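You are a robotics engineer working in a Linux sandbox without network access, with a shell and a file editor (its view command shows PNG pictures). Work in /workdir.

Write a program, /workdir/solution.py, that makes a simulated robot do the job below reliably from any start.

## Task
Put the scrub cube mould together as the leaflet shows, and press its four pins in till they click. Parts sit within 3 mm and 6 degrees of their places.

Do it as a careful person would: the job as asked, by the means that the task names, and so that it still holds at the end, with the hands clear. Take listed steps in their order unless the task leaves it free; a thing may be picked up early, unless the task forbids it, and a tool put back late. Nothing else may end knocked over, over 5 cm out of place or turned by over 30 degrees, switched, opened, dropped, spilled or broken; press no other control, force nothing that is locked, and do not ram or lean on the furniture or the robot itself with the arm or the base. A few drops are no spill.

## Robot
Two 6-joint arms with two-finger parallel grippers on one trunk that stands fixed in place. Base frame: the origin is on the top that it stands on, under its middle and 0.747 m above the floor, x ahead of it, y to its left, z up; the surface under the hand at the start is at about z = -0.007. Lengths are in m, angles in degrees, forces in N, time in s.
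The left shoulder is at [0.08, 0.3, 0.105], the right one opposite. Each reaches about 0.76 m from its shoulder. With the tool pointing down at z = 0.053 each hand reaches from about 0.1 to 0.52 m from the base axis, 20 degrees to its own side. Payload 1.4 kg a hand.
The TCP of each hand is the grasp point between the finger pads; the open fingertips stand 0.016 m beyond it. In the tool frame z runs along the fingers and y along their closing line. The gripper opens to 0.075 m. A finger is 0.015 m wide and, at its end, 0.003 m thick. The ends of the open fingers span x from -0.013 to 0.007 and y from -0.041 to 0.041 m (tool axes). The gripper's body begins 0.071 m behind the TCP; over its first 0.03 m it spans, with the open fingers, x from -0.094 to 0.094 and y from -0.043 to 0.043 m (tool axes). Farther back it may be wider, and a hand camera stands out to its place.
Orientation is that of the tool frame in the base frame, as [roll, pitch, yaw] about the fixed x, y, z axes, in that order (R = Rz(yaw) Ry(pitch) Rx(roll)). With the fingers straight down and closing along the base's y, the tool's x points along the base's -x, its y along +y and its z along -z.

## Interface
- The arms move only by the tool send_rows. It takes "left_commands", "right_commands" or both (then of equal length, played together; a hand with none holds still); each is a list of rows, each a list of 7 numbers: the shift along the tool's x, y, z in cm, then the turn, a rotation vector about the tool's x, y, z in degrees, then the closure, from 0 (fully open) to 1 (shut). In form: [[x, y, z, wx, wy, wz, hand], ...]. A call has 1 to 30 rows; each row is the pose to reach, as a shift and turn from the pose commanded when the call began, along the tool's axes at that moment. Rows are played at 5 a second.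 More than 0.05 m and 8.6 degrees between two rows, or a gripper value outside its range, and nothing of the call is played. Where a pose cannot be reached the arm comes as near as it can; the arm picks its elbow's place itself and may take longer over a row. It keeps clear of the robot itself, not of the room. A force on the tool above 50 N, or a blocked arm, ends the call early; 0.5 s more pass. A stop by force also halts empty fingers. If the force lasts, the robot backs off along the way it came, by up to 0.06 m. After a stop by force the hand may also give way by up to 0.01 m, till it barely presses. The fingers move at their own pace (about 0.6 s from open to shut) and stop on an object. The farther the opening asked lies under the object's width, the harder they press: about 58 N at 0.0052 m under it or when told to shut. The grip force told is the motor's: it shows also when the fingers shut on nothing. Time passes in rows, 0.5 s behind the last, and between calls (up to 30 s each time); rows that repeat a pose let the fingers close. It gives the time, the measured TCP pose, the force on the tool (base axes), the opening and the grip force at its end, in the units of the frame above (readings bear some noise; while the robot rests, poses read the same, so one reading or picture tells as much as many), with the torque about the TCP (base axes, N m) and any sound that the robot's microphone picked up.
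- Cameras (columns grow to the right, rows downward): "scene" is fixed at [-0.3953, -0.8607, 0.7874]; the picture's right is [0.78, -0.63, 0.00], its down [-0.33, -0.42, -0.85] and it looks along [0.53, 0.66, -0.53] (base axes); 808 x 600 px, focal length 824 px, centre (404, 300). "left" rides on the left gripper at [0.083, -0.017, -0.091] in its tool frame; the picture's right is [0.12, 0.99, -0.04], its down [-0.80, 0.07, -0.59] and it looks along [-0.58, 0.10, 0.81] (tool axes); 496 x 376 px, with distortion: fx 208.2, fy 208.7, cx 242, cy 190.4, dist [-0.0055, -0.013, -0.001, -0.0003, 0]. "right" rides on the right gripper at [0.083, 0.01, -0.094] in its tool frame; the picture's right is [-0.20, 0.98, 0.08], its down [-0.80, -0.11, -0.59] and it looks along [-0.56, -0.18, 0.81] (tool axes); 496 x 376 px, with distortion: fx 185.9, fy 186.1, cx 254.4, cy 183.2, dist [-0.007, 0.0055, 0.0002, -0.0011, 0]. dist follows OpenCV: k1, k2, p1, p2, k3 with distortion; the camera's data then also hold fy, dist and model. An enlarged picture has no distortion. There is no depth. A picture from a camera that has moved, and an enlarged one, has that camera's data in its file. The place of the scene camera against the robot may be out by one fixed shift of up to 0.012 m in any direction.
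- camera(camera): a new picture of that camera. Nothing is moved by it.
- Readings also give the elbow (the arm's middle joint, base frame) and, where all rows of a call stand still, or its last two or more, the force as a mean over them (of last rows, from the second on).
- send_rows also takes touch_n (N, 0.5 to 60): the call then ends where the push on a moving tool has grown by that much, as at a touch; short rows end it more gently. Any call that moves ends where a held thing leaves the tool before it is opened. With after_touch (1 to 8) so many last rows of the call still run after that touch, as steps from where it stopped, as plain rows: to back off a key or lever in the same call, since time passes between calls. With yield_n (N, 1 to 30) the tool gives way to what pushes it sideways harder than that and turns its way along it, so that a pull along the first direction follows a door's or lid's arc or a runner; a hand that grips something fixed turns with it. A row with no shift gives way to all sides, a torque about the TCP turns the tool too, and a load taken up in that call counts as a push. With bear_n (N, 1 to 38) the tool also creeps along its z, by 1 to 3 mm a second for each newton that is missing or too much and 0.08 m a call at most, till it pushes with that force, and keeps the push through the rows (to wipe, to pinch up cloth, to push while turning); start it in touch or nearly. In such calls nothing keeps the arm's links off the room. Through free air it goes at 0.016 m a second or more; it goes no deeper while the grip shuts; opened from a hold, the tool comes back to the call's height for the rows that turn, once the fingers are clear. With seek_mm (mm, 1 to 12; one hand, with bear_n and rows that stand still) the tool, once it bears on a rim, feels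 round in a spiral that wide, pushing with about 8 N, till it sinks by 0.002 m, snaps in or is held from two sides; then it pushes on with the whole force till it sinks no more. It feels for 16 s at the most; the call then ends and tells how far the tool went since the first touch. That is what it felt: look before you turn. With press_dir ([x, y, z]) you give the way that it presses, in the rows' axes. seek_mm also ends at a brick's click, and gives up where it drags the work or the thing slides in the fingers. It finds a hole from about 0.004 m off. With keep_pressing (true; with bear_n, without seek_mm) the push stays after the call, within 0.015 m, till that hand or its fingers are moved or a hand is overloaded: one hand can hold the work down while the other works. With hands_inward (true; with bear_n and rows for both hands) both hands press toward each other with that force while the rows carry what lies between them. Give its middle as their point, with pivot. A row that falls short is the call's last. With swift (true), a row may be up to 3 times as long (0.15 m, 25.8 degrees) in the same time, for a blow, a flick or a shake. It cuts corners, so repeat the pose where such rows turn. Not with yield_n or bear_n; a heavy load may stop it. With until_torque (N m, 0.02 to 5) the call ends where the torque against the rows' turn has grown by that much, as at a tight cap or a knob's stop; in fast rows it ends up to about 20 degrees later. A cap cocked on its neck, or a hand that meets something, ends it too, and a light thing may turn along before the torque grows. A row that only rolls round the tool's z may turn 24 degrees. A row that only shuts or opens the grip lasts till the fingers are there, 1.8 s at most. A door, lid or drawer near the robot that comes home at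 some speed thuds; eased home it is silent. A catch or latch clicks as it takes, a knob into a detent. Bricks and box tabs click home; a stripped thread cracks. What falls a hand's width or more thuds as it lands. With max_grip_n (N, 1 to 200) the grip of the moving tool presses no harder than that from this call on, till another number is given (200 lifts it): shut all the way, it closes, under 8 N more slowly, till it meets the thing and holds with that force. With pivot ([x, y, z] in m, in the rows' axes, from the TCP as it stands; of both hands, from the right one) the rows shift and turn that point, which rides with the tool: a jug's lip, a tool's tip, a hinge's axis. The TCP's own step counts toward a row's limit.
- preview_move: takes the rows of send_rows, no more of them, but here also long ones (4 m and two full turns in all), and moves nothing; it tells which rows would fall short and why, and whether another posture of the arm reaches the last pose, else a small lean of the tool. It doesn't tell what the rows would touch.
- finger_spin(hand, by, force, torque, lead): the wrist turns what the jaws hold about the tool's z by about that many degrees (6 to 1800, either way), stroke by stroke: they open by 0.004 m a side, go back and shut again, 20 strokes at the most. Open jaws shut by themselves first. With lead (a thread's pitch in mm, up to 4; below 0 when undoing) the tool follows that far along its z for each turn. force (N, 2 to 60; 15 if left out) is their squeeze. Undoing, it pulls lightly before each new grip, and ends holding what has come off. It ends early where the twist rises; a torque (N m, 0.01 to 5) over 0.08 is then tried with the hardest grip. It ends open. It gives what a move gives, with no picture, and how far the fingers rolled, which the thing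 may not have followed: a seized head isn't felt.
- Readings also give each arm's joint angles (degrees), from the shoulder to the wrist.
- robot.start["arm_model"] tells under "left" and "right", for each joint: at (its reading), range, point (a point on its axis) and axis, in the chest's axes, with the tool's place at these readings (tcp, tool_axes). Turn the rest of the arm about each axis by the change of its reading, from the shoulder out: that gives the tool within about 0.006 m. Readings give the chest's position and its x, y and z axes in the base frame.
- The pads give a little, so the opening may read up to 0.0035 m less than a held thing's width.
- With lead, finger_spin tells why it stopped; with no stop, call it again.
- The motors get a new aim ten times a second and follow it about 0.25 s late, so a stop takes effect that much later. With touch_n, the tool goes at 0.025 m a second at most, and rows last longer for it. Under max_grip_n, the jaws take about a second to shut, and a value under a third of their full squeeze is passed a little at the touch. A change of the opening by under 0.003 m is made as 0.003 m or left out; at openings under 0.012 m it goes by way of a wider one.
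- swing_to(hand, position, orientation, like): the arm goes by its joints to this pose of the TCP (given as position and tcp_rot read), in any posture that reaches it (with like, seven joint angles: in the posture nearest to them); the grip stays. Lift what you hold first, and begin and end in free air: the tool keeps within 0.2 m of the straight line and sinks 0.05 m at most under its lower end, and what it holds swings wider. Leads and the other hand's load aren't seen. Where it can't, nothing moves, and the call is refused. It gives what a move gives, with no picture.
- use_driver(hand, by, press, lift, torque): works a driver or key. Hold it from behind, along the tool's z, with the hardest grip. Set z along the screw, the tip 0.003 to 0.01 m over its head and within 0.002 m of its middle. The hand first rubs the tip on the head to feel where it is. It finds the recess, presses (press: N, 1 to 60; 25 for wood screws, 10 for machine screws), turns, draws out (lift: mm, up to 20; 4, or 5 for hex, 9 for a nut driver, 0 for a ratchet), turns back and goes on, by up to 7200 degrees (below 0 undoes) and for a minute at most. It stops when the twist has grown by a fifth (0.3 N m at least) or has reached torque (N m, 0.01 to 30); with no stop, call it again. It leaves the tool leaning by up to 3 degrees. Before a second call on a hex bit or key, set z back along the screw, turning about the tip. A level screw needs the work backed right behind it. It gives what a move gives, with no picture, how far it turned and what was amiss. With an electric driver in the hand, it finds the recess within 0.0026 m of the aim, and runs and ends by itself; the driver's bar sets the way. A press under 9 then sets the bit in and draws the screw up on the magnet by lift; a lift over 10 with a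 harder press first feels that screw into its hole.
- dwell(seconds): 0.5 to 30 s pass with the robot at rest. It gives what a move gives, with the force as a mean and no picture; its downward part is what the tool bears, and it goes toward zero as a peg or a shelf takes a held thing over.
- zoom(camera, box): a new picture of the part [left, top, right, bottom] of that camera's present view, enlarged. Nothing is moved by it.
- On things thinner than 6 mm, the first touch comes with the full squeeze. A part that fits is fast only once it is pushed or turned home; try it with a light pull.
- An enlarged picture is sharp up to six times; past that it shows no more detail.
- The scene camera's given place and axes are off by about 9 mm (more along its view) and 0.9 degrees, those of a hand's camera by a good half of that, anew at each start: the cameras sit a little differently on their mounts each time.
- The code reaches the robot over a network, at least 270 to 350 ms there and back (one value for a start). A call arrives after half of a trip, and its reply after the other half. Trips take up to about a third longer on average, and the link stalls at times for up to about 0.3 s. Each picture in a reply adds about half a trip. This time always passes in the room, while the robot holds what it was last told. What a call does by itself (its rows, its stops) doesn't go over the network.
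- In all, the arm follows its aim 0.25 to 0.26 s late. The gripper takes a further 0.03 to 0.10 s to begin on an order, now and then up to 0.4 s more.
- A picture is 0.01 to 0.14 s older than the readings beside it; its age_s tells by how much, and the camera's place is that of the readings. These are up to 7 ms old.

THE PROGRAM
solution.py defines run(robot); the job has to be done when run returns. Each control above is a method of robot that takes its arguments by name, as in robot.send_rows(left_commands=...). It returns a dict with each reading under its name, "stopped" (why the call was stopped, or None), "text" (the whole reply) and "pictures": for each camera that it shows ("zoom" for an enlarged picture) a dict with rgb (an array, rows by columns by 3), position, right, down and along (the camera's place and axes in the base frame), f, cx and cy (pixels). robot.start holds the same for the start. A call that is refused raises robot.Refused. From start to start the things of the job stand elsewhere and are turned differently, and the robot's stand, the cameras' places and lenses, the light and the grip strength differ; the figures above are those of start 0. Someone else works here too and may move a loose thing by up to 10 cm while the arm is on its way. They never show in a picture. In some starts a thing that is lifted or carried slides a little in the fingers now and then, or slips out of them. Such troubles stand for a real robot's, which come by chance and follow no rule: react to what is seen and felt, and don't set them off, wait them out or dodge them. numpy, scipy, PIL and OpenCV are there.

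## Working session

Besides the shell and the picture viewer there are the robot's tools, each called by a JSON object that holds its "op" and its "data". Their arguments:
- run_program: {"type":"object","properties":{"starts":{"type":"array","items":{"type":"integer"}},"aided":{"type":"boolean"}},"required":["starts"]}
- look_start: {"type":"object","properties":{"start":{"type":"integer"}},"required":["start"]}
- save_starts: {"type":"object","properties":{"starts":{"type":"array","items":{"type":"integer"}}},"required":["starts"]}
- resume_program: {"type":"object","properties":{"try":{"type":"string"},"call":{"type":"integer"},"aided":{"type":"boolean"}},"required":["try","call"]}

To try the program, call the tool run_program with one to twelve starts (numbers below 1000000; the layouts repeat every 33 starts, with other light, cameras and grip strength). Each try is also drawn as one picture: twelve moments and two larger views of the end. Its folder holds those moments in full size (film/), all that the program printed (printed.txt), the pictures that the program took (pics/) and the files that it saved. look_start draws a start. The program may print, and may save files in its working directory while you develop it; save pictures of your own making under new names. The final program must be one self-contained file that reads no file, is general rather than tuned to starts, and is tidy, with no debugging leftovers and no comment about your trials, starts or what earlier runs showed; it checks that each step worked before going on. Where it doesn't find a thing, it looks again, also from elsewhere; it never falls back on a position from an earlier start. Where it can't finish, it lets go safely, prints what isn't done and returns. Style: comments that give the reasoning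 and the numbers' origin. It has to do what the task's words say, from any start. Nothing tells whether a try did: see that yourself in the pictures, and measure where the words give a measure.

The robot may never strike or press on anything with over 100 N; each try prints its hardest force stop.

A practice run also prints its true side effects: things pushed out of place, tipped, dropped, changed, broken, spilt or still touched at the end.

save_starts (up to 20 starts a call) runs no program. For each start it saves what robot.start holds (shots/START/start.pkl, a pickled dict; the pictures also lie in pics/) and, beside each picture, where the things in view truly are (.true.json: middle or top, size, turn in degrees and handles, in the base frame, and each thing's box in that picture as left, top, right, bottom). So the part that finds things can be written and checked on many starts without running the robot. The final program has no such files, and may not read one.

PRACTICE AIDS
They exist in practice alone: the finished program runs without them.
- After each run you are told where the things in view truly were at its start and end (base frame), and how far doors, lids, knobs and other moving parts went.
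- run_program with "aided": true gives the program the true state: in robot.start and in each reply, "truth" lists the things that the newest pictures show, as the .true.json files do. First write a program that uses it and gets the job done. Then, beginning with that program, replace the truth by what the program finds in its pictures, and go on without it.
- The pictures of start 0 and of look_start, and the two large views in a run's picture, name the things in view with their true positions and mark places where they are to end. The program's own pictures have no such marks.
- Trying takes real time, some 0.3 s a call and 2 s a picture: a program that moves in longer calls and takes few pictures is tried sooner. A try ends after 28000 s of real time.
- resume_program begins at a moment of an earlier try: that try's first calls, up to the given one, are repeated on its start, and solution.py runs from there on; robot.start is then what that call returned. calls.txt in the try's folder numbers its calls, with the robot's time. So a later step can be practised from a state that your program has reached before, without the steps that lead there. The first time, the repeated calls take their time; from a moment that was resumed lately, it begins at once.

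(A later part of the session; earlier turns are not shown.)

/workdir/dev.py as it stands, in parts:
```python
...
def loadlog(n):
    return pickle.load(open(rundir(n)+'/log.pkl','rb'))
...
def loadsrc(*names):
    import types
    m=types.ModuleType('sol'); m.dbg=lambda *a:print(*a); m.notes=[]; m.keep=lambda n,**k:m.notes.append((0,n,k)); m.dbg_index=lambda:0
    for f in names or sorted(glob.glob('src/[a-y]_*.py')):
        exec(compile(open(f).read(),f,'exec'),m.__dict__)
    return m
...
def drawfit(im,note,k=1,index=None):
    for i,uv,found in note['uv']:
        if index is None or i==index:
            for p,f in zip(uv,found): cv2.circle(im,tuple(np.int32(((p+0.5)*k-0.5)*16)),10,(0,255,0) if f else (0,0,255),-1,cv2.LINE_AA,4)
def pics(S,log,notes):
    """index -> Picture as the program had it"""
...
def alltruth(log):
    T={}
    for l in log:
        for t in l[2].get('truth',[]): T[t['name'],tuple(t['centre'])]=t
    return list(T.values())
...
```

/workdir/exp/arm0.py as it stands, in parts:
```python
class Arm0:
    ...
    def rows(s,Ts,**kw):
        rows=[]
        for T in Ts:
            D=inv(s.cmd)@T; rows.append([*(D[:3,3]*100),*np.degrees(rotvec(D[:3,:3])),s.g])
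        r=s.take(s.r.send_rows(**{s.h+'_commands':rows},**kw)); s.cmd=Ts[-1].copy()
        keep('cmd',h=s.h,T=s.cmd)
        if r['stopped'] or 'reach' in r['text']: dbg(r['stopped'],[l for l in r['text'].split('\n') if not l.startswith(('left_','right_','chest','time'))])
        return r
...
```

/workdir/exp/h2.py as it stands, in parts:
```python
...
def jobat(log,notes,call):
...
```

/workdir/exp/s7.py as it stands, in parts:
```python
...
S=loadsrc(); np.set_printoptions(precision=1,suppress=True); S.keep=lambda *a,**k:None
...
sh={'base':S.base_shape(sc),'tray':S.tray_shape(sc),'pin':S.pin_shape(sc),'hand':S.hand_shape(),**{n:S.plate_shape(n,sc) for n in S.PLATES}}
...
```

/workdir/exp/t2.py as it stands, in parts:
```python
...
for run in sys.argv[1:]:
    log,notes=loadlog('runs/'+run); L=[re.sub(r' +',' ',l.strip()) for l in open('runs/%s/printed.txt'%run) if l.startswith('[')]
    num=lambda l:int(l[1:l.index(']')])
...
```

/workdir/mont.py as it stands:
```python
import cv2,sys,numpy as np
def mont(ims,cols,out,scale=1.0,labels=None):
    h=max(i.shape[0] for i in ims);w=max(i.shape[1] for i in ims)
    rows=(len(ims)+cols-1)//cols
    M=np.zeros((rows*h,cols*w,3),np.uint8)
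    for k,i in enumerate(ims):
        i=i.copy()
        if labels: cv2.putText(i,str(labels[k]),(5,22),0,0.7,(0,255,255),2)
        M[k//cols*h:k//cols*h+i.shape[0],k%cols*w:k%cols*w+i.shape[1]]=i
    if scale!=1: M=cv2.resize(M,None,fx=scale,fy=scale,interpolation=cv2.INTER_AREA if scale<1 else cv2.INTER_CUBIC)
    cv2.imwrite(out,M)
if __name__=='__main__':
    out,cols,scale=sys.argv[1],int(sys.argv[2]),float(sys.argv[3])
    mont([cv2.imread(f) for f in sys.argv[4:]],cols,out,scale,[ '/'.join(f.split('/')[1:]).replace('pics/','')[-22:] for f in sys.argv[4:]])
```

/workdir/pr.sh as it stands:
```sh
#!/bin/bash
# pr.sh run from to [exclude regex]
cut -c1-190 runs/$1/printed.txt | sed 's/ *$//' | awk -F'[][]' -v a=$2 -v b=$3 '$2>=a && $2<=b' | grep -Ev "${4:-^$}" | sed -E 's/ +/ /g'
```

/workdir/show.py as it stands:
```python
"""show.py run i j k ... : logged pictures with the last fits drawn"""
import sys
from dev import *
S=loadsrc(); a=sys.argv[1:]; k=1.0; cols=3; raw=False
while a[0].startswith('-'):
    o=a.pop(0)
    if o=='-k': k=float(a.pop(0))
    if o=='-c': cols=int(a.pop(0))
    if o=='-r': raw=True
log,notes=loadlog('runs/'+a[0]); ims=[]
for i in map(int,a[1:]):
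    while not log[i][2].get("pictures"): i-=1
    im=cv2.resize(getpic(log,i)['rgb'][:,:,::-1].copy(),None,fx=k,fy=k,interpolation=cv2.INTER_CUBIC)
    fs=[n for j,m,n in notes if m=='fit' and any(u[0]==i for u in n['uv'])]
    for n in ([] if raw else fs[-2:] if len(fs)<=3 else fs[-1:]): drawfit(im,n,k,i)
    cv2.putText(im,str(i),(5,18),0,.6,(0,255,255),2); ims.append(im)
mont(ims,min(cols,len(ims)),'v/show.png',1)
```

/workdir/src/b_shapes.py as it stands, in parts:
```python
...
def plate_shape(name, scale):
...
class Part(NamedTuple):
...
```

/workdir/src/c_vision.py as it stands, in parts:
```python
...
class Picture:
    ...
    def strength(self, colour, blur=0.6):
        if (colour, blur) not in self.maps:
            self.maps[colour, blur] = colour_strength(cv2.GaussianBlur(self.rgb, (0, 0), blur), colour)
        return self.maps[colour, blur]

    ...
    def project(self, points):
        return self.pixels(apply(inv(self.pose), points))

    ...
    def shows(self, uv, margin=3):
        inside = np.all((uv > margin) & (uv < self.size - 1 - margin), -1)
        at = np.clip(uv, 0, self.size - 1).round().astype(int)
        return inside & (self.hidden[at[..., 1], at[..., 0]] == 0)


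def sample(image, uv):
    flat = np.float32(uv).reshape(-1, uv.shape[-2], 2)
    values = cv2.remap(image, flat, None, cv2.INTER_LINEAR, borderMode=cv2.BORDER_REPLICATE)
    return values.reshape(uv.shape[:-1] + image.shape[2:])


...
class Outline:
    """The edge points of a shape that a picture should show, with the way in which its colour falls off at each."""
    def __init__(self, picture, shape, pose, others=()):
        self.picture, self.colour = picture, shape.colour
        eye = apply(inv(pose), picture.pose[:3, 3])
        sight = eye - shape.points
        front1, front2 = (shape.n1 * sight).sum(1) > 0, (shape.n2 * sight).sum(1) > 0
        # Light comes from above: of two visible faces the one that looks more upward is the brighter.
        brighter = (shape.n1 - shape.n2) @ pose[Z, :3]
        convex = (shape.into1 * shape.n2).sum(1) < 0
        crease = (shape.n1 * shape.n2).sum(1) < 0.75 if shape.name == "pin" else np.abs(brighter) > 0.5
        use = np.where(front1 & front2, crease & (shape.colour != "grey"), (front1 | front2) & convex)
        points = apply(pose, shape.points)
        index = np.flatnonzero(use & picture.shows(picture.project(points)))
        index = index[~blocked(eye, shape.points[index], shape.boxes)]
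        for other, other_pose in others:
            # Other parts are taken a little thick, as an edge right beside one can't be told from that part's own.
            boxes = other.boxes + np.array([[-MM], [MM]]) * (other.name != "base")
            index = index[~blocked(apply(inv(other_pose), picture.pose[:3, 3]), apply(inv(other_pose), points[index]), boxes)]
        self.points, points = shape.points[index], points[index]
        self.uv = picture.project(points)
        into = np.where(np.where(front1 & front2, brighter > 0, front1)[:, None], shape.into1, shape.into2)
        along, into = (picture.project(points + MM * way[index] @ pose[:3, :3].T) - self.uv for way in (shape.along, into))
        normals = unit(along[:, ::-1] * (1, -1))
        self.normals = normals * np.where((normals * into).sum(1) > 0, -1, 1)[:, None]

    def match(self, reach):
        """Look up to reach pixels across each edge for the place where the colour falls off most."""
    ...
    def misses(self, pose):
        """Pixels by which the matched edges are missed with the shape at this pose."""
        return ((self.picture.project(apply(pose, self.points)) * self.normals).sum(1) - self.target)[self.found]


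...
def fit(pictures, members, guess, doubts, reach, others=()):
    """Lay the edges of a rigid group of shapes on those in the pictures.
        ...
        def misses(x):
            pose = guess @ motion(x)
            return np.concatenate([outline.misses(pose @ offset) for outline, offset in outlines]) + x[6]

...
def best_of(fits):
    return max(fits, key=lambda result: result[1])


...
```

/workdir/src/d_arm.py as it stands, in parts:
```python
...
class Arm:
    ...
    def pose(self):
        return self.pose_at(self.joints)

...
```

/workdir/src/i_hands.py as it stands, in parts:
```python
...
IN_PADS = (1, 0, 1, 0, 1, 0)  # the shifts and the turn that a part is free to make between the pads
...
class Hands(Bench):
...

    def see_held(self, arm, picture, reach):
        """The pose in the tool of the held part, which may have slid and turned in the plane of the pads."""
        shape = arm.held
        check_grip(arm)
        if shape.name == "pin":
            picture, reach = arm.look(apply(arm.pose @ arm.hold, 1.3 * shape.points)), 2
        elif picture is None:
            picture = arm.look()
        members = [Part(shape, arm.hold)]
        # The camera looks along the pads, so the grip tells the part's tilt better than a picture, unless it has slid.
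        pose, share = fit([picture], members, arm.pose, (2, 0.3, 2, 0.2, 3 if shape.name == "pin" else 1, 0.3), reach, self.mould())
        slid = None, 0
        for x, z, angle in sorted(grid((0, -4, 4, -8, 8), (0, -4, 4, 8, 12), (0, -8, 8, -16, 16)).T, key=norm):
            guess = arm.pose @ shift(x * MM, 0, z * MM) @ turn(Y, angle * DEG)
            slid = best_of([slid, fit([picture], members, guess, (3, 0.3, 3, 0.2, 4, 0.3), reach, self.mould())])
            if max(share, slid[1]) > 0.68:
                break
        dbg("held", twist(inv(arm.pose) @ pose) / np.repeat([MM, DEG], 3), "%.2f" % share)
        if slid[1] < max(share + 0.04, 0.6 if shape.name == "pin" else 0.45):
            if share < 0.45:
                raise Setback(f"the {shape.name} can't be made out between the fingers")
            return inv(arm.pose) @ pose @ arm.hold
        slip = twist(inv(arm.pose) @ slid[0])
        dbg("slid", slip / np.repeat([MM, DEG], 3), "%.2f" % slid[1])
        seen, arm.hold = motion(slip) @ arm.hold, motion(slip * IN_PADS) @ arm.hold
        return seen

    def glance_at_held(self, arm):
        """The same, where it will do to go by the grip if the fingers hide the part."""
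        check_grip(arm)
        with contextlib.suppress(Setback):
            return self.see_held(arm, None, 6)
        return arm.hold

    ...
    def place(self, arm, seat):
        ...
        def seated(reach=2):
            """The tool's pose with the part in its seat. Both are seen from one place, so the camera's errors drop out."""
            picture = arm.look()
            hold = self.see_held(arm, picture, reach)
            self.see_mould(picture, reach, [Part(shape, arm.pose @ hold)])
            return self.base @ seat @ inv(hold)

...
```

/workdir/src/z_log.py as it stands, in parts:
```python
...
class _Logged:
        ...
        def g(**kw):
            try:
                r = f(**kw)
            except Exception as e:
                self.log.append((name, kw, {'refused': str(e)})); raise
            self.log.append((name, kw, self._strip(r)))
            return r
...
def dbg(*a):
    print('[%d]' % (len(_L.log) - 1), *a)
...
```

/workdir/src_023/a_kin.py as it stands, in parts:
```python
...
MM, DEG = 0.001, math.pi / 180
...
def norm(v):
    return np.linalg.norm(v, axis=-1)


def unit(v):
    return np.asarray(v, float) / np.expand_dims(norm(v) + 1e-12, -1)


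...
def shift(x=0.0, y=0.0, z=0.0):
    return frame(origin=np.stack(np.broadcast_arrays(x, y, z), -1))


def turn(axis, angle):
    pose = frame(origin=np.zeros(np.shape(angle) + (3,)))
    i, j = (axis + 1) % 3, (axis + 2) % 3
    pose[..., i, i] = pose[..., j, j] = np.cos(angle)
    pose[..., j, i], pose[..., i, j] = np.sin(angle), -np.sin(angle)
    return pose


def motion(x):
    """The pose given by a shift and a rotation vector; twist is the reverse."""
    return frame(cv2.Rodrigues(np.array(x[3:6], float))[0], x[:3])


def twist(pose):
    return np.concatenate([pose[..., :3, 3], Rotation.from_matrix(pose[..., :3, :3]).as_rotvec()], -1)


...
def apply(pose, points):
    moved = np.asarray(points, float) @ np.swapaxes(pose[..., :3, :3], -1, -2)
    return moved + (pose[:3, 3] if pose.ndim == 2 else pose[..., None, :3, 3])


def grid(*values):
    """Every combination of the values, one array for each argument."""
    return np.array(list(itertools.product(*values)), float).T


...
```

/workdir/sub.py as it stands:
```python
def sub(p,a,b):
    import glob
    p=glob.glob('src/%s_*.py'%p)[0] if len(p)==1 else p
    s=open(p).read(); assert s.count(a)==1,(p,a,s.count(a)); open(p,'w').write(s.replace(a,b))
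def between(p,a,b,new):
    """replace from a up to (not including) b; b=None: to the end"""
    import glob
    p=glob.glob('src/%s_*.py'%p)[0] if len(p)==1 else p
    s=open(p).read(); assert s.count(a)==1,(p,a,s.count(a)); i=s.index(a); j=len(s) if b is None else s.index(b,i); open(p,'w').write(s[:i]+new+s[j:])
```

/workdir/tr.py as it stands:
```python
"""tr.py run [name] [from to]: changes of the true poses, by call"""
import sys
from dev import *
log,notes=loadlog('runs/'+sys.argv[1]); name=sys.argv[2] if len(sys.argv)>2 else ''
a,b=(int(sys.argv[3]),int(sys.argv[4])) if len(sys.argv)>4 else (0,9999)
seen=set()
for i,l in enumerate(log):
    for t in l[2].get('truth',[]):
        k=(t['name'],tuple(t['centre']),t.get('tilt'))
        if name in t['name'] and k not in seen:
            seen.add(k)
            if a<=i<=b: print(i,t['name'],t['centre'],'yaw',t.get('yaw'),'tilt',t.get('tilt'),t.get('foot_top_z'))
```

```bash
cd /workdir && python3 tr.py 025_start16 'long div' 185 262 | cut -c1-100 | awk 'NR%3==0' | head -20;  python3 tr.py 025_start16 'base' 0 330 | cut -c1-100; python3 tr.py 025_start16 'long div' 300 330 | tail -2; ./pr.sh 025_start16 191 217 | cut -c1-120 | tail -22; python3 show.py -k 1.5 -c 2 025_start16 201 203 463 465; python3 tr.py 025_start16 'cross div' 420 530 | cut -c1-100 | head
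```

```text
196 long divider [0.29, 0.049, 0.036] yaw 85.0 tilt 1 [0.014, 0.059]
204 long divider [0.288, 0.047, 0.04] yaw 85.0 tilt 1 [0.018, 0.063]
210 long divider [0.29, 0.048, 0.039] yaw 85.0 tilt 0 [0.017, 0.061]
216 long divider [0.29, 0.049, 0.035] yaw 85.0 tilt 1 [0.012, 0.057]
222 long divider [0.29, 0.051, 0.041] yaw 85.0 tilt 1 [0.019, 0.064]
228 long divider [0.289, 0.051, 0.041] yaw 85.0 tilt 1 [0.018, 0.064]
240 long divider [0.289, 0.05, 0.042] yaw 85.0 tilt 1 [0.018, 0.066]
246 long divider [0.29, 0.05, 0.044] yaw 85.0 tilt 1 [0.02, 0.068]
252 long divider [0.29, 0.05, 0.031] yaw 85.0 tilt 2 [0.006, 0.057]
4 mould base [0.272, 0.055, 0.005] yaw -95.0 tilt 0 [-0.003, 0.014]
309 long divider [0.29, 0.054, 0.038] yaw 85.0 tilt 1 [0.016, 0.061]
315 long divider [0.291, 0.053, 0.026] yaw 85.0 tilt 0 [0.004, 0.048]
[203] mould [ 0.26 0.23 -0.41 -0.09 -0.02 -0.14] 0.80
[203] at [ 0.5 -0.41 8.98 0.5 0.56 9.37] [2.9 3. 6.6]
[205] held [ 2.52 -0.18 -1.01 -0.1 0.22 -0.3 ] 0.81
[205] mould [0.15 0.24 0.44 0.08 0.06 0.02] 0.80
[207] held [-1.32 -0.01 -0.76 -0.15 0.62 -0.32] 0.82
[207] mould [-0.09 0.3 -0.26 -0.04 -0.07 -0.02] 0.79
[207] steer [ 1.06 3.44 4.73 -0.22 3.57 4.86]
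[209] held [-1.56 -0.14 -1.23 0.09 0.55 -0.29] 0.78
[209] mould [ 0.68 0.6 0.37 -0. 0.09 -0.15] 0.79
[209] steer [-1.85 0.52 -1.26 -2.3 0.57 -2.72]
[211] held [-0.5 -0.09 -0.94 -0.14 0.67 -0.27] 0.81
[211] mould [-0.08 0.16 0.08 -0. -0.04 0.04] 0.80
[211] steer [-0.19 -1.12 -0.09 0.16 -1.14 -1.46]
[213] held [-0.18 -0.17 -0.71 -0. 0.35 -0.33] 0.76
[213] mould [-0.24 -0.6 -0.2 0.05 -0.03 0.04] 0.79
[213] steer [0.97 0.22 1.37 1.19 0.19 1.75]
[215] held [-1.41 -0.02 -0.6 -0.1 0.61 -0.36] 0.77
[215] mould [ 0.03 -0.23 -0.12 0.07 0.02 0. ] 0.79
[215] steer [0.68 0.86 1.25 0.75 0.86 0.53]
[217] held [-0.39 -0.18 -1.05 -0.05 0.7 -0.43] 0.75
[217] mould [ 0.14 0.32 -0.33 -0.1 -0.02 -0.05] 0.79
[217] at [-0.61 -1. 7.59 -0.62 -0.74 7.9 ] [3.2 3.5 6. ]
423 cross divider [0.192, -0.245, 0.018] yaw 89.0 tilt 0 [0.001, 0.035]
424 cross divider [0.191, -0.245, 0.069] yaw 89.0 tilt 0 [0.052, 0.086]
426 cross divider [0.258, -0.105, -0.001] yaw 14.0 tilt 90 [-0.003, 0.0]
528 cross divider [0.169, -0.255, 0.019] yaw 93.0 tilt 4 [0.001, 0.036]
529 cross divider [0.172, -0.254, 0.069] yaw 94.0 tilt 4 [0.052, 0.086]
```

View /workdir/v/show.png

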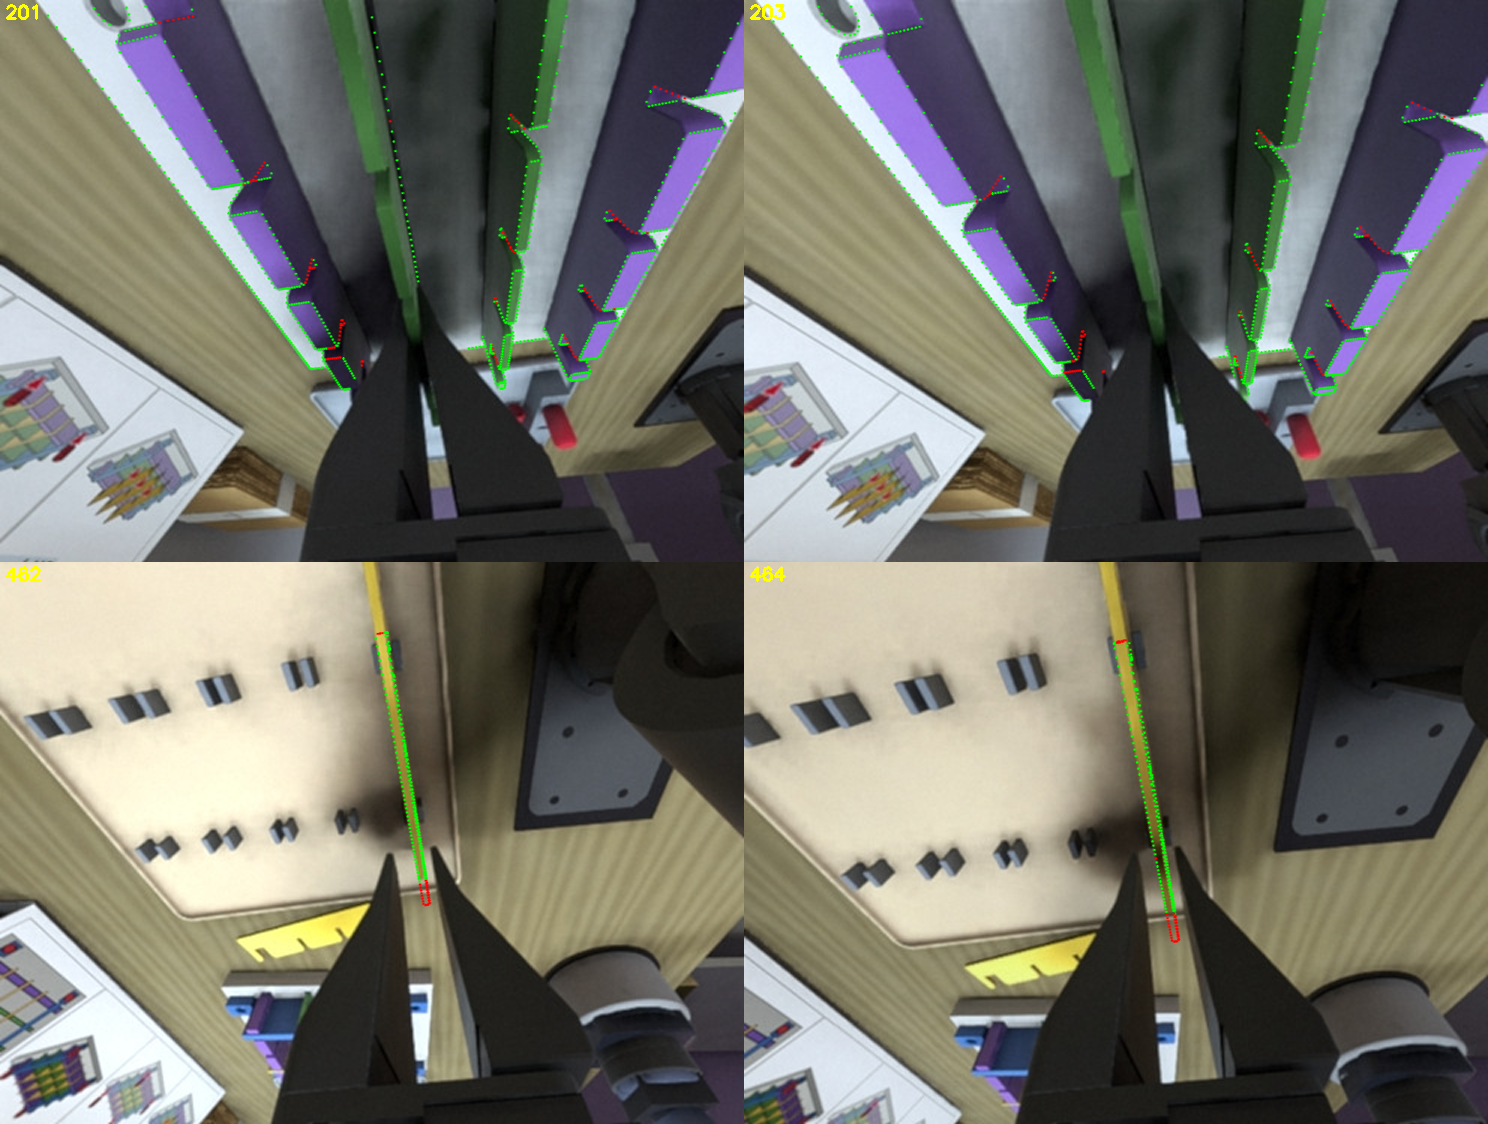

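```bash
cd /workdir && grep -l fit_standing exp/*.py; ./pr.sh 025_start16 177 201 'steer|mould' | cut -c1-120; cat > exp/s13.py <<'E'
import sys,time; sys.path.insert(0,'exp')
from s5 import *
log,notes=loadlog('runs/025_start16'); P=pics(S,log,notes); ims=[]
for i in (181,183,191,201):
    while i not in P: i-=1
    k=3; im=bgr(P[i],k)
    fs=[n for j,m,n in notes if m=='fit' and j==i and len(n['members'])==1]
    drawfit(im,fs[0],k,i); ims.append(im[:850,500:1000] if i>185 else im[:850,450:950])
mont(ims,4,'v/show.png',1)
E
python3 exp/s13.py
```

```text
exp/k19.py
exp/s7.py
[177] fallen long divider 0.87 [ 199.31 -145.1 99.45] [-0.04 0.45 0.89]
[177] MOVE long divider right -3.9 [ 199.31 -145.1 99.45] lean 10 w 4 [0. 0.] [-0. 19. -9.45] [-0.12 0.45 -0.89]
[180] refit [-1.17 -0.6 0.29 -0.76 -0.41 0.36] 0.97
[182] refit [ 1.39 0.58 0.77 0.3 -0.16 -0.2 ] 0.91
[184] straddle over 30 away 0.0 [-0.38 0.33 -1.32] [ 1.3 -0.4 1.2]
[185] gripped 3.2 [-0.37 0.51 -1.84 0.21 0.24 -0.05]
[191] held [ 2.89 -0.06 0.11 -0.08 -0.16 -0.42] 0.88
[191] DELIVER -0.0
[193] held [ 2. 0.01 0.13 -0.29 0.2 -0.29] 0.77
[195] held [-0.04 -0.1 -0.19 -0.01 0.11 -0.29] 0.75
[197] held [-0.68 -0.18 -0.52 0.06 0.21 -0.22] 0.71
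[199] held [-0.97 -0.17 -0.56 0.06 0.25 -0.21] 0.71
[201] held [-0.47 -0.04 -0.6 -0.16 0.3 -0.21] 0.79
```

View /workdir/v/show.png

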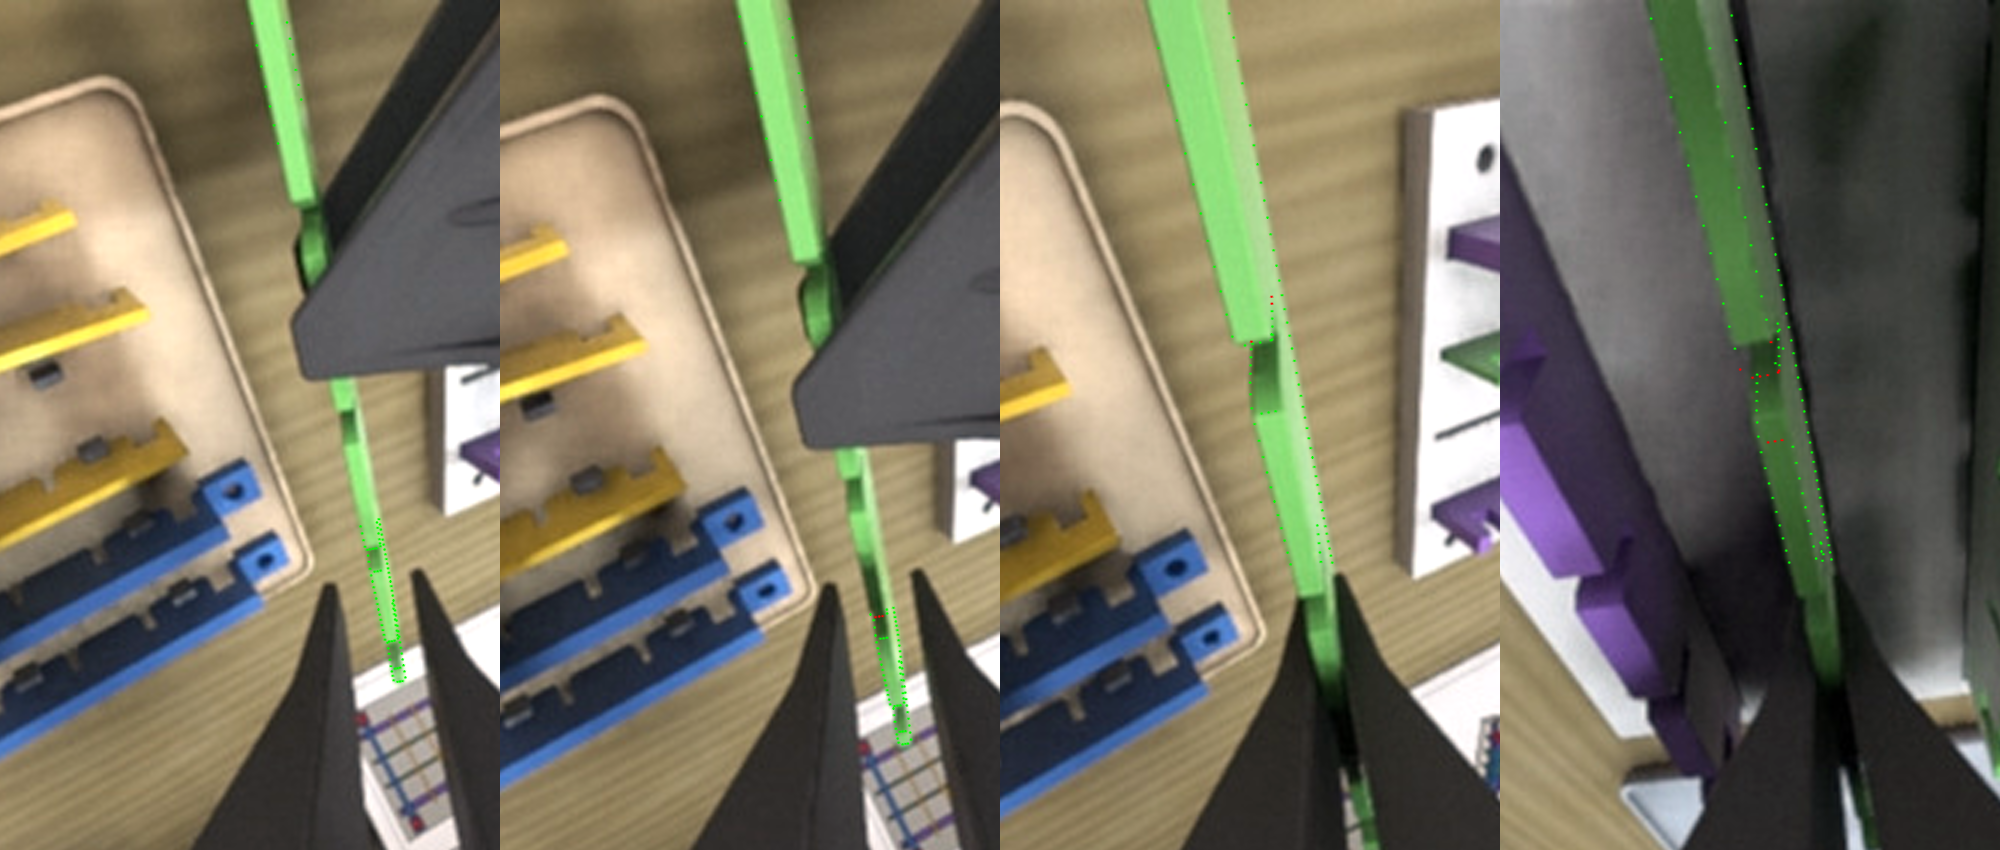

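```bash
cd /workdir && cat par.sh; cat exp/s7.py; cat > exp/s14.py <<'E'
import sys,time; sys.path.insert(0,'exp')
from s5 import *
np.set_printoptions(precision=1); S.keep=lambda *a,**k:None
for run in sys.argv[1:]:
    log,notes=loadlog(run); P=pics(S,log,notes); job=jobat(log,notes,len(log)-1); sh=dict(job.shapes,base=job.built[0].shape); n=0; out=[]
    for j,m,f in notes:
        if m=='fit' and tuple(f['doubts'])==(2,0.3,2,0.2,1,0.3):
            mem=[S.Part(sh[a],p) for a,p in f['members']]; oth=[S.Part(sh[a],p) for a,p in f['others']]; p=P[f['uv'][0][0]]; g=f['guess']; n+=1
            r0=S.fit([p],mem,g,f['doubts'],f['reach'],oth); r6=S.fit([p],mem,g,f['doubts'],6,oth)
            rs=S.best_of(S.fit([p],mem,g@S.shift(x*MM,0,z*MM),(3,.3,3,.2,4,.3),6,oth) for x,z in((0,0),(-4,0),(4,0),(0,4)))
            t=lambda r:(S.twist(S.inv(g)@r[0])/np.repeat([MM,DEG],3))[[0,2,4]]
            if S.norm(t(r0)-t(r6))>1 or rs[1]>r6[1]+.04: out.append('   %d %s r%d %s %.2f | %s %.2f | %s %.2f'%(j,mem[0].shape.name[:5],f['reach'],t(r0),r0[1],t(r6),r6[1],t(rs),rs[1]))
    print(run,n,len(out)); print('\n'.join(out[:7]))
E
./par.sh exp/s14.py runs/025_start16 runs/025_start21 runs/024_start20 runs/024_start31 runs/023_start7 runs/023_start9 runs/023_start17 runs/023_start19
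```

```text
#!/bin/bash
# par.sh script args... : two at a time
s=$1; shift; export OMP_NUM_THREADS=1; printf '%s\n' "$@" | xargs -P2 -n1 python3 $s 2>&1
"""fit_standing: choice rules against truth"""
import sys,os; sys.path.insert(0,'.')
from dev import *
S=loadsrc(); np.set_printoptions(precision=1,suppress=True); S.keep=lambda *a,**k:None
run=sys.argv[1]; log,notes=loadlog('runs/'+run); P=pics(S,log,notes); sc=[n for j,m,n in notes if m=='state'][-1]['job']['unit']/S.MM
sh={'base':S.base_shape(sc),'tray':S.tray_shape(sc),'pin':S.pin_shape(sc),'hand':S.hand_shape(),**{n:S.plate_shape(n,sc) for n in S.PLATES}}
F=[(j,k) for j,m,k in notes if m=='fit']; out=[]; i=0
while i+7<=len(F):
    G=F[i:i+7]; st=[(S.inv(a[1]['guess'])@b[1]['guess'])[:3,3] for a,b in zip(G,G[1:])]
    if not np.allclose(st,(.008,0,0),atol=1e-6): i+=1; continue
    i+=7; j=G[0][0]; name=G[0][1]['members'][0][0]; oth=[(sh[n],q) for n,q in G[0][1]['others']]; g=G[3][1]['guess']
    T=[t for l in log[max(0,j-2):j+2] for t in l[2].get('truth',[]) if t['name']==name and t['tilt']<5]
    if not T: continue
    c=min((S.apply(S.inv(g),t['centre']) for t in T),key=lambda c:abs(c[1])+abs(c[0])/10)
    if abs(c[1])>.012 or abs(c[0])>.08 or c[2]>.035: continue
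    rows=[]
    for _,k in G:
        p,s=S.fit([P[j]],[(sh[name],np.eye(4))],k['guess'],k['doubts'],k['reach'],oth); rows.append(((S.inv(g)@p)[0,3]*1000,s,len(S.Outline(P[j],sh[name],p,oth).uv)))
    out.append((run,j,name,c[0]*1000,np.array(rows)))
pickle.dump(out,open('v/fs_%s.pkl'%run,'wb'))
runs/025_start21 51 5
   95 side  r2 [-0.5  1.9 -0.9] 0.81 | [ 0.8 -0.7 -0.7] 0.90 | [ 0.7 -1.2 -1.3] 0.90
   97 side  r2 [-0.6  2.3 -0.8] 0.81 | [ 0.8 -0.5 -0.6] 0.89 | [ 0.7 -0.6 -0.9] 0.88
   99 side  r2 [-0.6  2.2 -1. ] 0.81 | [ 0.7 -0.5 -0.8] 0.88 | [ 0.6 -0.8 -1.3] 0.88
   101 side  r2 [-0.6  2.  -0.9] 0.80 | [ 0.7 -0.6 -0.8] 0.89 | [ 0.6 -1.1 -1.5] 0.89
   115 side  r6 [ 0.3 -1.2  0.9] 0.81 | [ 0.3 -1.2  0.9] 0.81 | [ 0.7 -0.1  2.7] 0.85
runs/025_start16 92 17
   193 long  r6 [ 1.7 -0.1  0.3] 0.74 | [ 1.7 -0.1  0.3] 0.74 | [4.6 0.  2. ] 0.79
   195 long  r2 [-0.4 -0.9  0.3] 0.68 | [ 2.7  0.  -0.4] 0.79 | [ 2.5  1.8 -0. ] 0.79
   197 long  r2 [-1.  -0.9  0.3] 0.67 | [-1.8 -1.4  0.4] 0.67 | [3.1 2.1 0.7] 0.78
   201 long  r2 [-0.4 -0.8  0.3] 0.67 | [ 2.9 -0.1 -0.3] 0.77 | [3.5 2.1 1.4] 0.76
   203 long  r3 [ 1.2 -0.8  0.2] 0.72 | [ 2.3 -0.3 -0.1] 0.82 | [3.1 1.9 2.2] 0.84
   205 long  r6 [ 2.7 -1.1  0.1] 0.72 | [ 2.7 -1.1  0.1] 0.72 | [ 3.7 -2.   1.4] 0.78
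   207 long  r2 [-0.2 -1.3  0.6] 0.73 | [ 2.8 -0.9  0.4] 0.76 | [ 4.3 -1.2  2.8] 0.80
runs/024_start20 63 4
   220 end w r2 [-0.6 -0.8  1.1] 0.63 | [-1.7 -0.8  0. ] 0.81 | [-1.7 -0.4  0.3] 0.80
   222 end w r2 [-0.4 -1.2  0.6] 0.60 | [-1.7 -1.   0.1] 0.79 | [-1.7 -0.7  0.1] 0.80
   224 end w r2 [-0.5 -1.2  0.4] 0.61 | [-1.6 -0.9  0.3] 0.78 | [-1.6 -1.   0.3] 0.78
   228 end w r2 [-0.8 -1.   1.1] 0.67 | [-1.7 -0.9  0. ] 0.80 | [-1.7 -0.7  0.1] 0.81
runs/023_start7 35 2
   126 long  r2 [ 0.5 -0.8 -0.1] 0.80 | [ 0.5 -0.7  0.2] 0.79 | [ 0.4 -1.7 -0.8] 0.83
   138 long  r2 [ 0.3 -0.9 -0.6] 0.89 | [ 0.5 -0.3  0.5] 0.89 | [ 0.3 -1.5 -1.2] 0.89
runs/024_start31 105 16
   135 long  r6 [-0.4 -0.8  0.9] 0.73 | [-0.4 -0.8  0.9] 0.73 | [0.2 0.6 3.3] 0.77
   139 long  r2 [-0.3 -0.7  0.8] 0.65 | [-0.4 -0.9  0.8] 0.65 | [0.1 1.4 3.6] 0.70
   143 long  r6 [-0.5 -1.2  1.3] 0.75 | [-0.5 -1.2  1.3] 0.75 | [0.2 0.1 4.6] 0.80
   145 long  r2 [ 0.2 -0.7  0.6] 0.62 | [-0.5 -1.6  1.2] 0.71 | [ 0.1 -0.2  4.1] 0.73
   147 long  r3 [-0.6 -0.5  1.1] 0.75 | [-0.5 -2.4  1.6] 0.80 | [-0.2 -0.9  4.2] 0.79
   151 long  r2 [-0.5 -0.3  1.1] 0.71 | [-0.6 -2.3  1.6] 0.74 | [-0.2 -0.6  4.4] 0.75
   153 long  r2 [ 0.4 -0.7  0.8] 0.64 | [-0.5 -2.4  1.6] 0.77 | [-0.2 -1.   4.2] 0.80
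runs/023_start17 7 0

runs/023_start9 74 2
   77 side  r2 [ 0.9  4.5 -0.2] 0.66 | [ 2.   5.1 -0.5] 0.84 | [ 1.4  7.7 -0.5] 0.89
   81 side  r2 [ 0.1  1.2 -0.2] 0.83 | [ 0.2  1.5 -0.6] 0.85 | [ 0.4  1.3 -2.2] 0.91
runs/023_start19 33 2
   92 side  r2 [-0.1  5.1 -0.9] 0.62 | [ 0.2  9.6 -0.9] 0.82 | [ 0.2 10.5 -0.5] 0.83
   140 long  r2 [ 0.3 -1.4 -0.5] 0.55 | [ 0.2 -3.3 -0.4] 0.58 | [ 0.3 -5.8 -1.5] 0.61
```

```bash
cd /workdir && python3 - <<'E'
from sub import *
sub('i','''    def see_held(self, arm, picture, reach):
        """The pose in the tool of the held part, which may have slid and turned in the plane of the pads."""
        shape = arm.held
''','''    def see_held(self, arm, picture=None):
        """The pose in the tool of the held part, which may have slid and turned in the plane of the pads."""
        shape, reach = arm.held, 6
''')
sub('i','''            return inv(arm.pose) @ pose @ arm.hold
        slip = twist(inv(arm.pose) @ slid[0])
        dbg("slid", slip / np.repeat([MM, DEG], 3), "%.2f" % slid[1])
        seen, arm.hold = motion(slip) @ arm.hold, motion(slip * IN_PADS) @ arm.hold
''','''            slip, lasting = twist(inv(arm.pose) @ pose), (shape.name != "pin", 0, 0, 0, 0, 0)
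        else:
            slip, lasting = twist(inv(arm.pose) @ slid[0]), IN_PADS
            dbg("slid", slip / np.repeat([MM, DEG], 3), "%.2f" % slid[1])
        seen, arm.hold = motion(slip) @ arm.hold, motion(slip * lasting) @ arm.hold
''')
sub('i','self.see_held(arm, None, 6)','self.see_held(arm)')
sub('i','self.see_held(arm, picture, reach)\n            self.see','self.see_held(arm, picture)\n            self.see')
sub('c','''        normals = unit(along[:, ::-1] * (1, -1))
''','''        normals, self.lengths = unit(along[:, ::-1] * (1, -1)), norm(along)  # lengths: pixels for each mm of the edge
''')
sub('exp/s7.py',"rows.append(((S.inv(g)@p)[0,3]*1000,s,len(S.Outline(P[j],sh[name],p,oth).uv)))","o=S.Outline(P[j],sh[name],p,oth).match(2.5); w=1/(1+(o.misses(p)/1.4)**4); rows.append(((S.inv(g)@p)[0,3]*1000,s,len(o.uv),o.lengths.sum(),o.lengths[o.found]@w,o.lengths[o.found].sum()))")
sub('exp/s7.py',"out.append((run,j,name,c[0]*1000,np.array(rows)))","out.append((run,j,name,c[0]*1000,np.array(rows),S.norm(P[j].pose[:3,3]-g[:3,3])))")
E
rm -f v/fs_*; time ./par.sh exp/s7.py 025_start16 025_start21 025_start11 024_start1 024_start20 024_start31 024_start6 024_start27 024_start29 023_start7 023_start9 023_start17 023_start19 023_start8 023_start15 023_start16
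cat > exp/s15.py <<'E'
import pickle,glob,numpy as np
np.set_printoptions(precision=1,suppress=True,linewidth=200)
D=[d for f in glob.glob('v/fs_*.pkl') for d in pickle.load(open(f,'rb'))]
rules={'now':lambda r:(r[:,1]-.3)*r[:,2]-abs(r[:,0])/5}
for c in(.3,.5,.7):
  for pr in(2,5,10):
    rules['pxshare %.1f %d'%(c,pr)]=lambda r,c=c,pr=pr:(r[:,1]-c)*r[:,3]-abs(r[:,0])/pr
    rules['pxgood %.1f %d'%(c,pr)]=lambda r,c=c,pr=pr:r[:,4]-c*r[:,3]-abs(r[:,0])/pr
    rules['pxfound %.1f %d'%(c,pr)]=lambda r,c=c,pr=pr:r[:,5]-c*r[:,3]-abs(r[:,0])/pr
for n,f in rules.items():
    o=[]
    for near in(1,0):
        e=np.array([abs(d[4][f(d[4]).argmax(),0]-d[3]) for d in D if (d[5]<.24)==near]); o+=[len(e),(e>6).sum(),(e>10).sum(),(e>20).sum(),round(e.mean(),2)]
    print(n,o)
E
python3 exp/s15.py | sed 's/np\.[a-z0-9]*//g; s/[()]//g'
```

```text
now [231, 12, 3, 1, 2.53, 364, 47, 7, 2, 3.24]
pxshare 0.3 2 [231, 12, 2, 2, 2.55, 364, 44, 4, 1, 3.13]
pxgood 0.3 2 [231, 12, 4, 2, 2.55, 364, 44, 4, 1, 3.13]
pxfound 0.3 2 [231, 13, 4, 1, 2.55, 364, 44, 5, 3, 3.3]
pxshare 0.3 5 [231, 15, 5, 3, 2.82, 364, 46, 5, 1, 3.18]
pxgood 0.3 5 [231, 12, 5, 1, 2.55, 364, 44, 4, 1, 3.13]
pxfound 0.3 5 [231, 13, 4, 0, 2.42, 364, 44, 6, 2, 3.29]
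pxshare 0.3 10 [231, 15, 5, 3, 2.82, 364, 48, 8, 2, 3.26]
pxgood 0.3 10 [231, 13, 6, 1, 2.61, 364, 44, 5, 1, 3.16]
pxfound 0.3 10 [231, 13, 4, 0, 2.42, 364, 45, 7, 2, 3.3]
pxshare 0.5 2 [231, 12, 2, 1, 2.46, 364, 44, 4, 1, 3.12]
pxgood 0.5 2 [231, 12, 4, 1, 2.43, 364, 44, 4, 1, 3.13]
pxfound 0.5 2 [231, 13, 3, 0, 2.42, 364, 44, 5, 2, 3.19]
pxshare 0.5 5 [231, 14, 5, 3, 2.78, 364, 47, 8, 2, 3.26]
pxgood 0.5 5 [231, 12, 5, 1, 2.47, 364, 44, 5, 1, 3.16]
pxfound 0.5 5 [231, 13, 4, 0, 2.42, 364, 44, 6, 1, 3.21]
pxshare 0.5 10 [231, 15, 5, 3, 2.8, 364, 49, 10, 2, 3.32]
pxgood 0.5 10 [231, 13, 6, 1, 2.6, 364, 46, 7, 2, 3.25]
pxfound 0.5 10 [231, 13, 4, 0, 2.43, 364, 44, 6, 1, 3.21]
pxshare 0.7 2 [231, 12, 2, 1, 2.45, 364, 48, 8, 3, 3.29]
pxgood 0.7 2 [231, 12, 3, 1, 2.42, 364, 45, 6, 1, 3.21]
pxfound 0.7 2 [231, 13, 3, 0, 2.42, 364, 45, 7, 2, 3.26]
pxshare 0.7 5 [231, 15, 5, 3, 2.8, 364, 48, 9, 2, 3.29]
pxgood 0.7 5 [231, 13, 6, 1, 2.53, 364, 45, 6, 2, 3.21]
pxfound 0.7 5 [231, 13, 3, 0, 2.42, 364, 46, 8, 3, 3.3]
pxshare 0.7 10 [231, 15, 5, 2, 2.68, 364, 47, 9, 3, 3.32]
pxgood 0.7 10 [231, 13, 6, 1, 2.6, 364, 46, 7, 2, 3.25]
pxfound 0.7 10 [231, 14, 5, 0, 2.48, 364, 48, 10, 3, 3.39]
real	0m54.793s
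user	1m40.293s
sys	0m3.969s
```

```bash
cd /workdir && cat >> exp/s15.py <<'E'
print('==')
for d in D:
    r=d[4]; e=[r[rules[n](r).argmax(),0]-d[3] for n in('now','pxfound 0.5 2','pxgood 0.5 2')]
    if (max(map(abs,e))>10 and d[5]<.24) or d[0]=='025_start16' and 440<d[1]<466: print(d[:3],'true %.0f'%d[3],np.array(e),'dist %.2f'%d[5]); 
    if d[0]=='025_start16' and 460<d[1]<466: print(r.T*[[1],[100],[1],[1],[1],[1]])
E
python3 exp/s15.py | sed -n '/==/,$p'; ./pr.sh 025_start16 440 466 'steer' | cut -c1-110
```

```text
==
('023_start19', 252, 'cross divider') true 3 [ -2.7  -2.7 -21.9] dist 0.16
('024_start27', 212, 'end wall') true -2 [  9.4   9.4 -12.8] dist 0.18
('024_start1', 223, 'cross divider') true 46 [-46.6 -19.6 -19.6] dist 0.15
('023_start8', 222, 'cross divider') true -35 [15.3 15.3 15.3] dist 0.17
('023_start9', 305, 'cross divider') true 2 [11.6 11.6 -1.7] dist 0.17
('025_start16', 444, 'cross divider') true 5 [-4.1 -4.1 -4.1] dist 0.28
('025_start16', 447, 'cross divider') true 1 [-4.7 -4.7 -4.9] dist 0.30
('025_start16', 449, 'cross divider') true 6 [-6.2 -6.2 -6.2] dist 0.25
('025_start16', 462, 'cross divider') true 3 [-2.7 -2.7 -2.7] dist 0.18
[[-25.4 -19.2  -5.9  -0.2  10.5  16.8  23.4]
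 [ 94.9  94.6  94.6  96.4  89.9  85.9  82.7]
 [186.  194.  217.  224.  239.  239.  245. ]
 [248.1 256.2 273.3 279.7 276.9 263.7 252. ]
 [234.9 242.  259.7 269.5 250.2 231.1 212.7]
 [244.4 253.8 269.9 279.7 260.7 240.9 224.6]]
('025_start16', 464, 'cross divider') true -1 [2.8 2.8 2.8] dist 0.15
[[-24.6 -18.9  -9.8   1.7   6.8  16.3  24.5]
 [ 83.1  84.   84.5  86.7  83.9  77.4  69.3]
 [183.  190.  207.  222.  233.  239.  248. ]
 [280.7 288.2 304.  312.8 323.2 304.1 289.6]
 [237.  242.  259.6 274.1 277.5 242.2 214.6]
 [273.  281.8 297.6 309.3 310.5 274.3 247.1]]
[440] plate cross divider [ 165.2 -262.37 -4.74] 92.7 score 1.00 share 0.62
[444] plate end wall [277.72 150.25 -3.76] 174.2 score 1.00 share 0.87
[444] plate end wall [262.42 -14.66 -3.95] 174.3 score 1.00 share 0.86
[444] plate cross divider [271.85 68.46 -3.99] 174.3 score 0.98 share 0.89
[444] plate cross divider [ 166.18 -258.58 -4.49] 92.8 score 0.95 share 0.76
[447] plate end wall [277.15 -19.92 -3.9 ] 174.5 score 0.89 share 0.94
[447] plate cross divider [ 168.55 -258.99 -4.75] 92.8 score 0.83 share 0.71
[449] plate cross divider [ 165.09 -261.3 -4.61] 92.8 score 0.68 share 0.90
[451] plate end wall [269.07 -21.01 -4.17] 174.9 score 1.00 share 0.86
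[451] plate end wall [282. 143.77 -3.44] 174.7 score 0.62 share 0.93
[451] plate cross divider [277.15 61.65 -4.07] 174.9 score 0.99 share 1.00
[459] fallen cross divider 0.97 [252.92 -92.35 -10.02] [-0.02 1. 0.03]
[459] MOVE cross divider right -4.7 [ 165.2 -262.37 -4.74] lean 0 w 4 [0. 0.] [-38. 0. 0.] [ 0. 0. -1.]
[462] refit [ 1.47 4.92 0.41 0.05 -0.61 0.34] 0.97
[464] refit [-0.44 4.97 -2.55 0.01 -0.49 0.31] 0.89
[466] straddle over 22 away 0.0 [-0.11 -0.41 -0.45] [0.4 0.6 0.6]
```

```bash
cd /workdir && python3 - <<'E'
from sub import *
sub('c','''        normals, self.lengths = unit(along[:, ::-1] * (1, -1)), norm(along)  # lengths: pixels for each mm of the edge
''','''        normals = unit(along[:, ::-1] * (1, -1))
''')
E
cat > exp/s16.py <<'E'
"""colour of sightings against truth"""
import sys,os; sys.path.insert(0,'.')
from dev import *
S=loadsrc(); S.keep=lambda *a,**k:None; S.dbg=lambda *a:None; MM=S.MM
run=sys.argv[1]; log,notes=loadlog('runs/'+run); P=pics(S,log,notes); sc=[n for j,m,n in notes if m=='state'][-1]['job']['unit']/S.MM
sh={n:S.plate_shape(n,sc) for n in S.PLATES}; T=[t for t in alltruth(log) if t.get('tilt',0)<6 and t['centre'][2]<.05]; out=[]
import re
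for l in open('runs/%s/printed.txt'%run):
    m=re.match(r'\[(\d+)\]\s+plate (\w+ \w+) \[(.*)\] (\S+) score (\S+) share (\S+)',l)
    if m and float(m[6])>.5:
        j,s=int(m[1]),sh[m[2]]; pose=S.shift(*np.array(m[3].split(),float)*MM)@S.turn(2,float(m[4])*S.DEG); p=P[j]
        uv=p.project(S.apply(pose,S.grid(np.linspace(-1,1,40)*s.half_length,[0],[s.height-2*MM]).T)); uv=uv[p.shows(uv)]
        if len(uv)<2: continue
        r=np.median(S.sample(p.strength(s.colour),uv)/(S.sample(p.rgb,uv).max(-1)+10))
        eye=p.pose[:3,3]; nrm=S.unit(np.cross(pose[:3,0],S.apply(pose,(0,0,s.height/2))-eye))
        ok=any(t['name']==m[2] and abs((t['centre']-eye)@nrm)<.012 and S.norm(t['centre']-pose[:3,3])<.09 and abs(np.sin(np.radians(t['yaw']-float(m[4]))))<.1 for t in T)
        print(m[2].replace(' ','_'),int(ok),'%.2f'%r,run,j)
E
./par.sh exp/s16.py $(cd runs; ls -d 02[1345]_*) > v/col.txt; for k in side_wall long_divider end_wall cross_divider; do for ok in 1 0; do echo $k $ok $(grep -c "^$k $ok" v/col.txt): $(grep "^$k $ok" v/col.txt | sort -k3 -n | awk '{print $3}' | head -24 | tr '\n' ' '); done; done; grep -v "^[slec]" v/col.txt | head -5
```

```text
side_wall 1 125: 0.40 0.42 0.42 0.42 0.42 0.42 0.42 0.42 0.42 0.42 0.43 0.43 0.43 0.43 0.43 0.43 0.43 0.43 0.43 0.43 0.43 0.44 0.44 0.44
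side_wall 0 4: 0.55 0.57 0.57 0.57
long_divider 1 135: 0.23 0.24 0.25 0.25 0.25 0.25 0.26 0.26 0.26 0.26 0.27 0.27 0.27 0.27 0.27 0.27 0.27 0.27 0.27 0.27 0.27 0.27 0.27 0.28
long_divider 0 9: 0.03 0.32 0.32 0.34 0.36 0.37 0.38 0.41 0.43
end_wall 1 175: 0.49 0.51 0.52 0.53 0.54 0.54 0.54 0.54 0.54 0.54 0.54 0.55 0.55 0.55 0.55 0.55 0.55 0.55 0.55 0.55 0.55 0.55 0.55 0.56
end_wall 0 4: 0.61 0.68 0.68 0.71
cross_divider 1 539: 0.30 0.30 0.31 0.31 0.31 0.32 0.32 0.33 0.33 0.33 0.33 0.33 0.33 0.33 0.33 0.33 0.33 0.33 0.33 0.33 0.33 0.34 0.34 0.34
cross_divider 0 12: 0.03 0.04 0.05 0.14 0.47 0.53 0.55 0.56 0.56 0.56 0.57 0.61
Traceback (most recent call last):
  File "/workdir/exp/s16.py", line 5, in <module>
    run=sys.argv[1]; log,notes=loadlog('runs/'+run); P=pics(S,log,notes); sc=[n for j,m,n in notes if m=='state'][-1]['job']['unit']/S.MM
                                                                             ~~~~~~~~~~~~~~~~~~~~~~~~~~~~~~~~~~~~^^^^
IndexError: list index out of range
```

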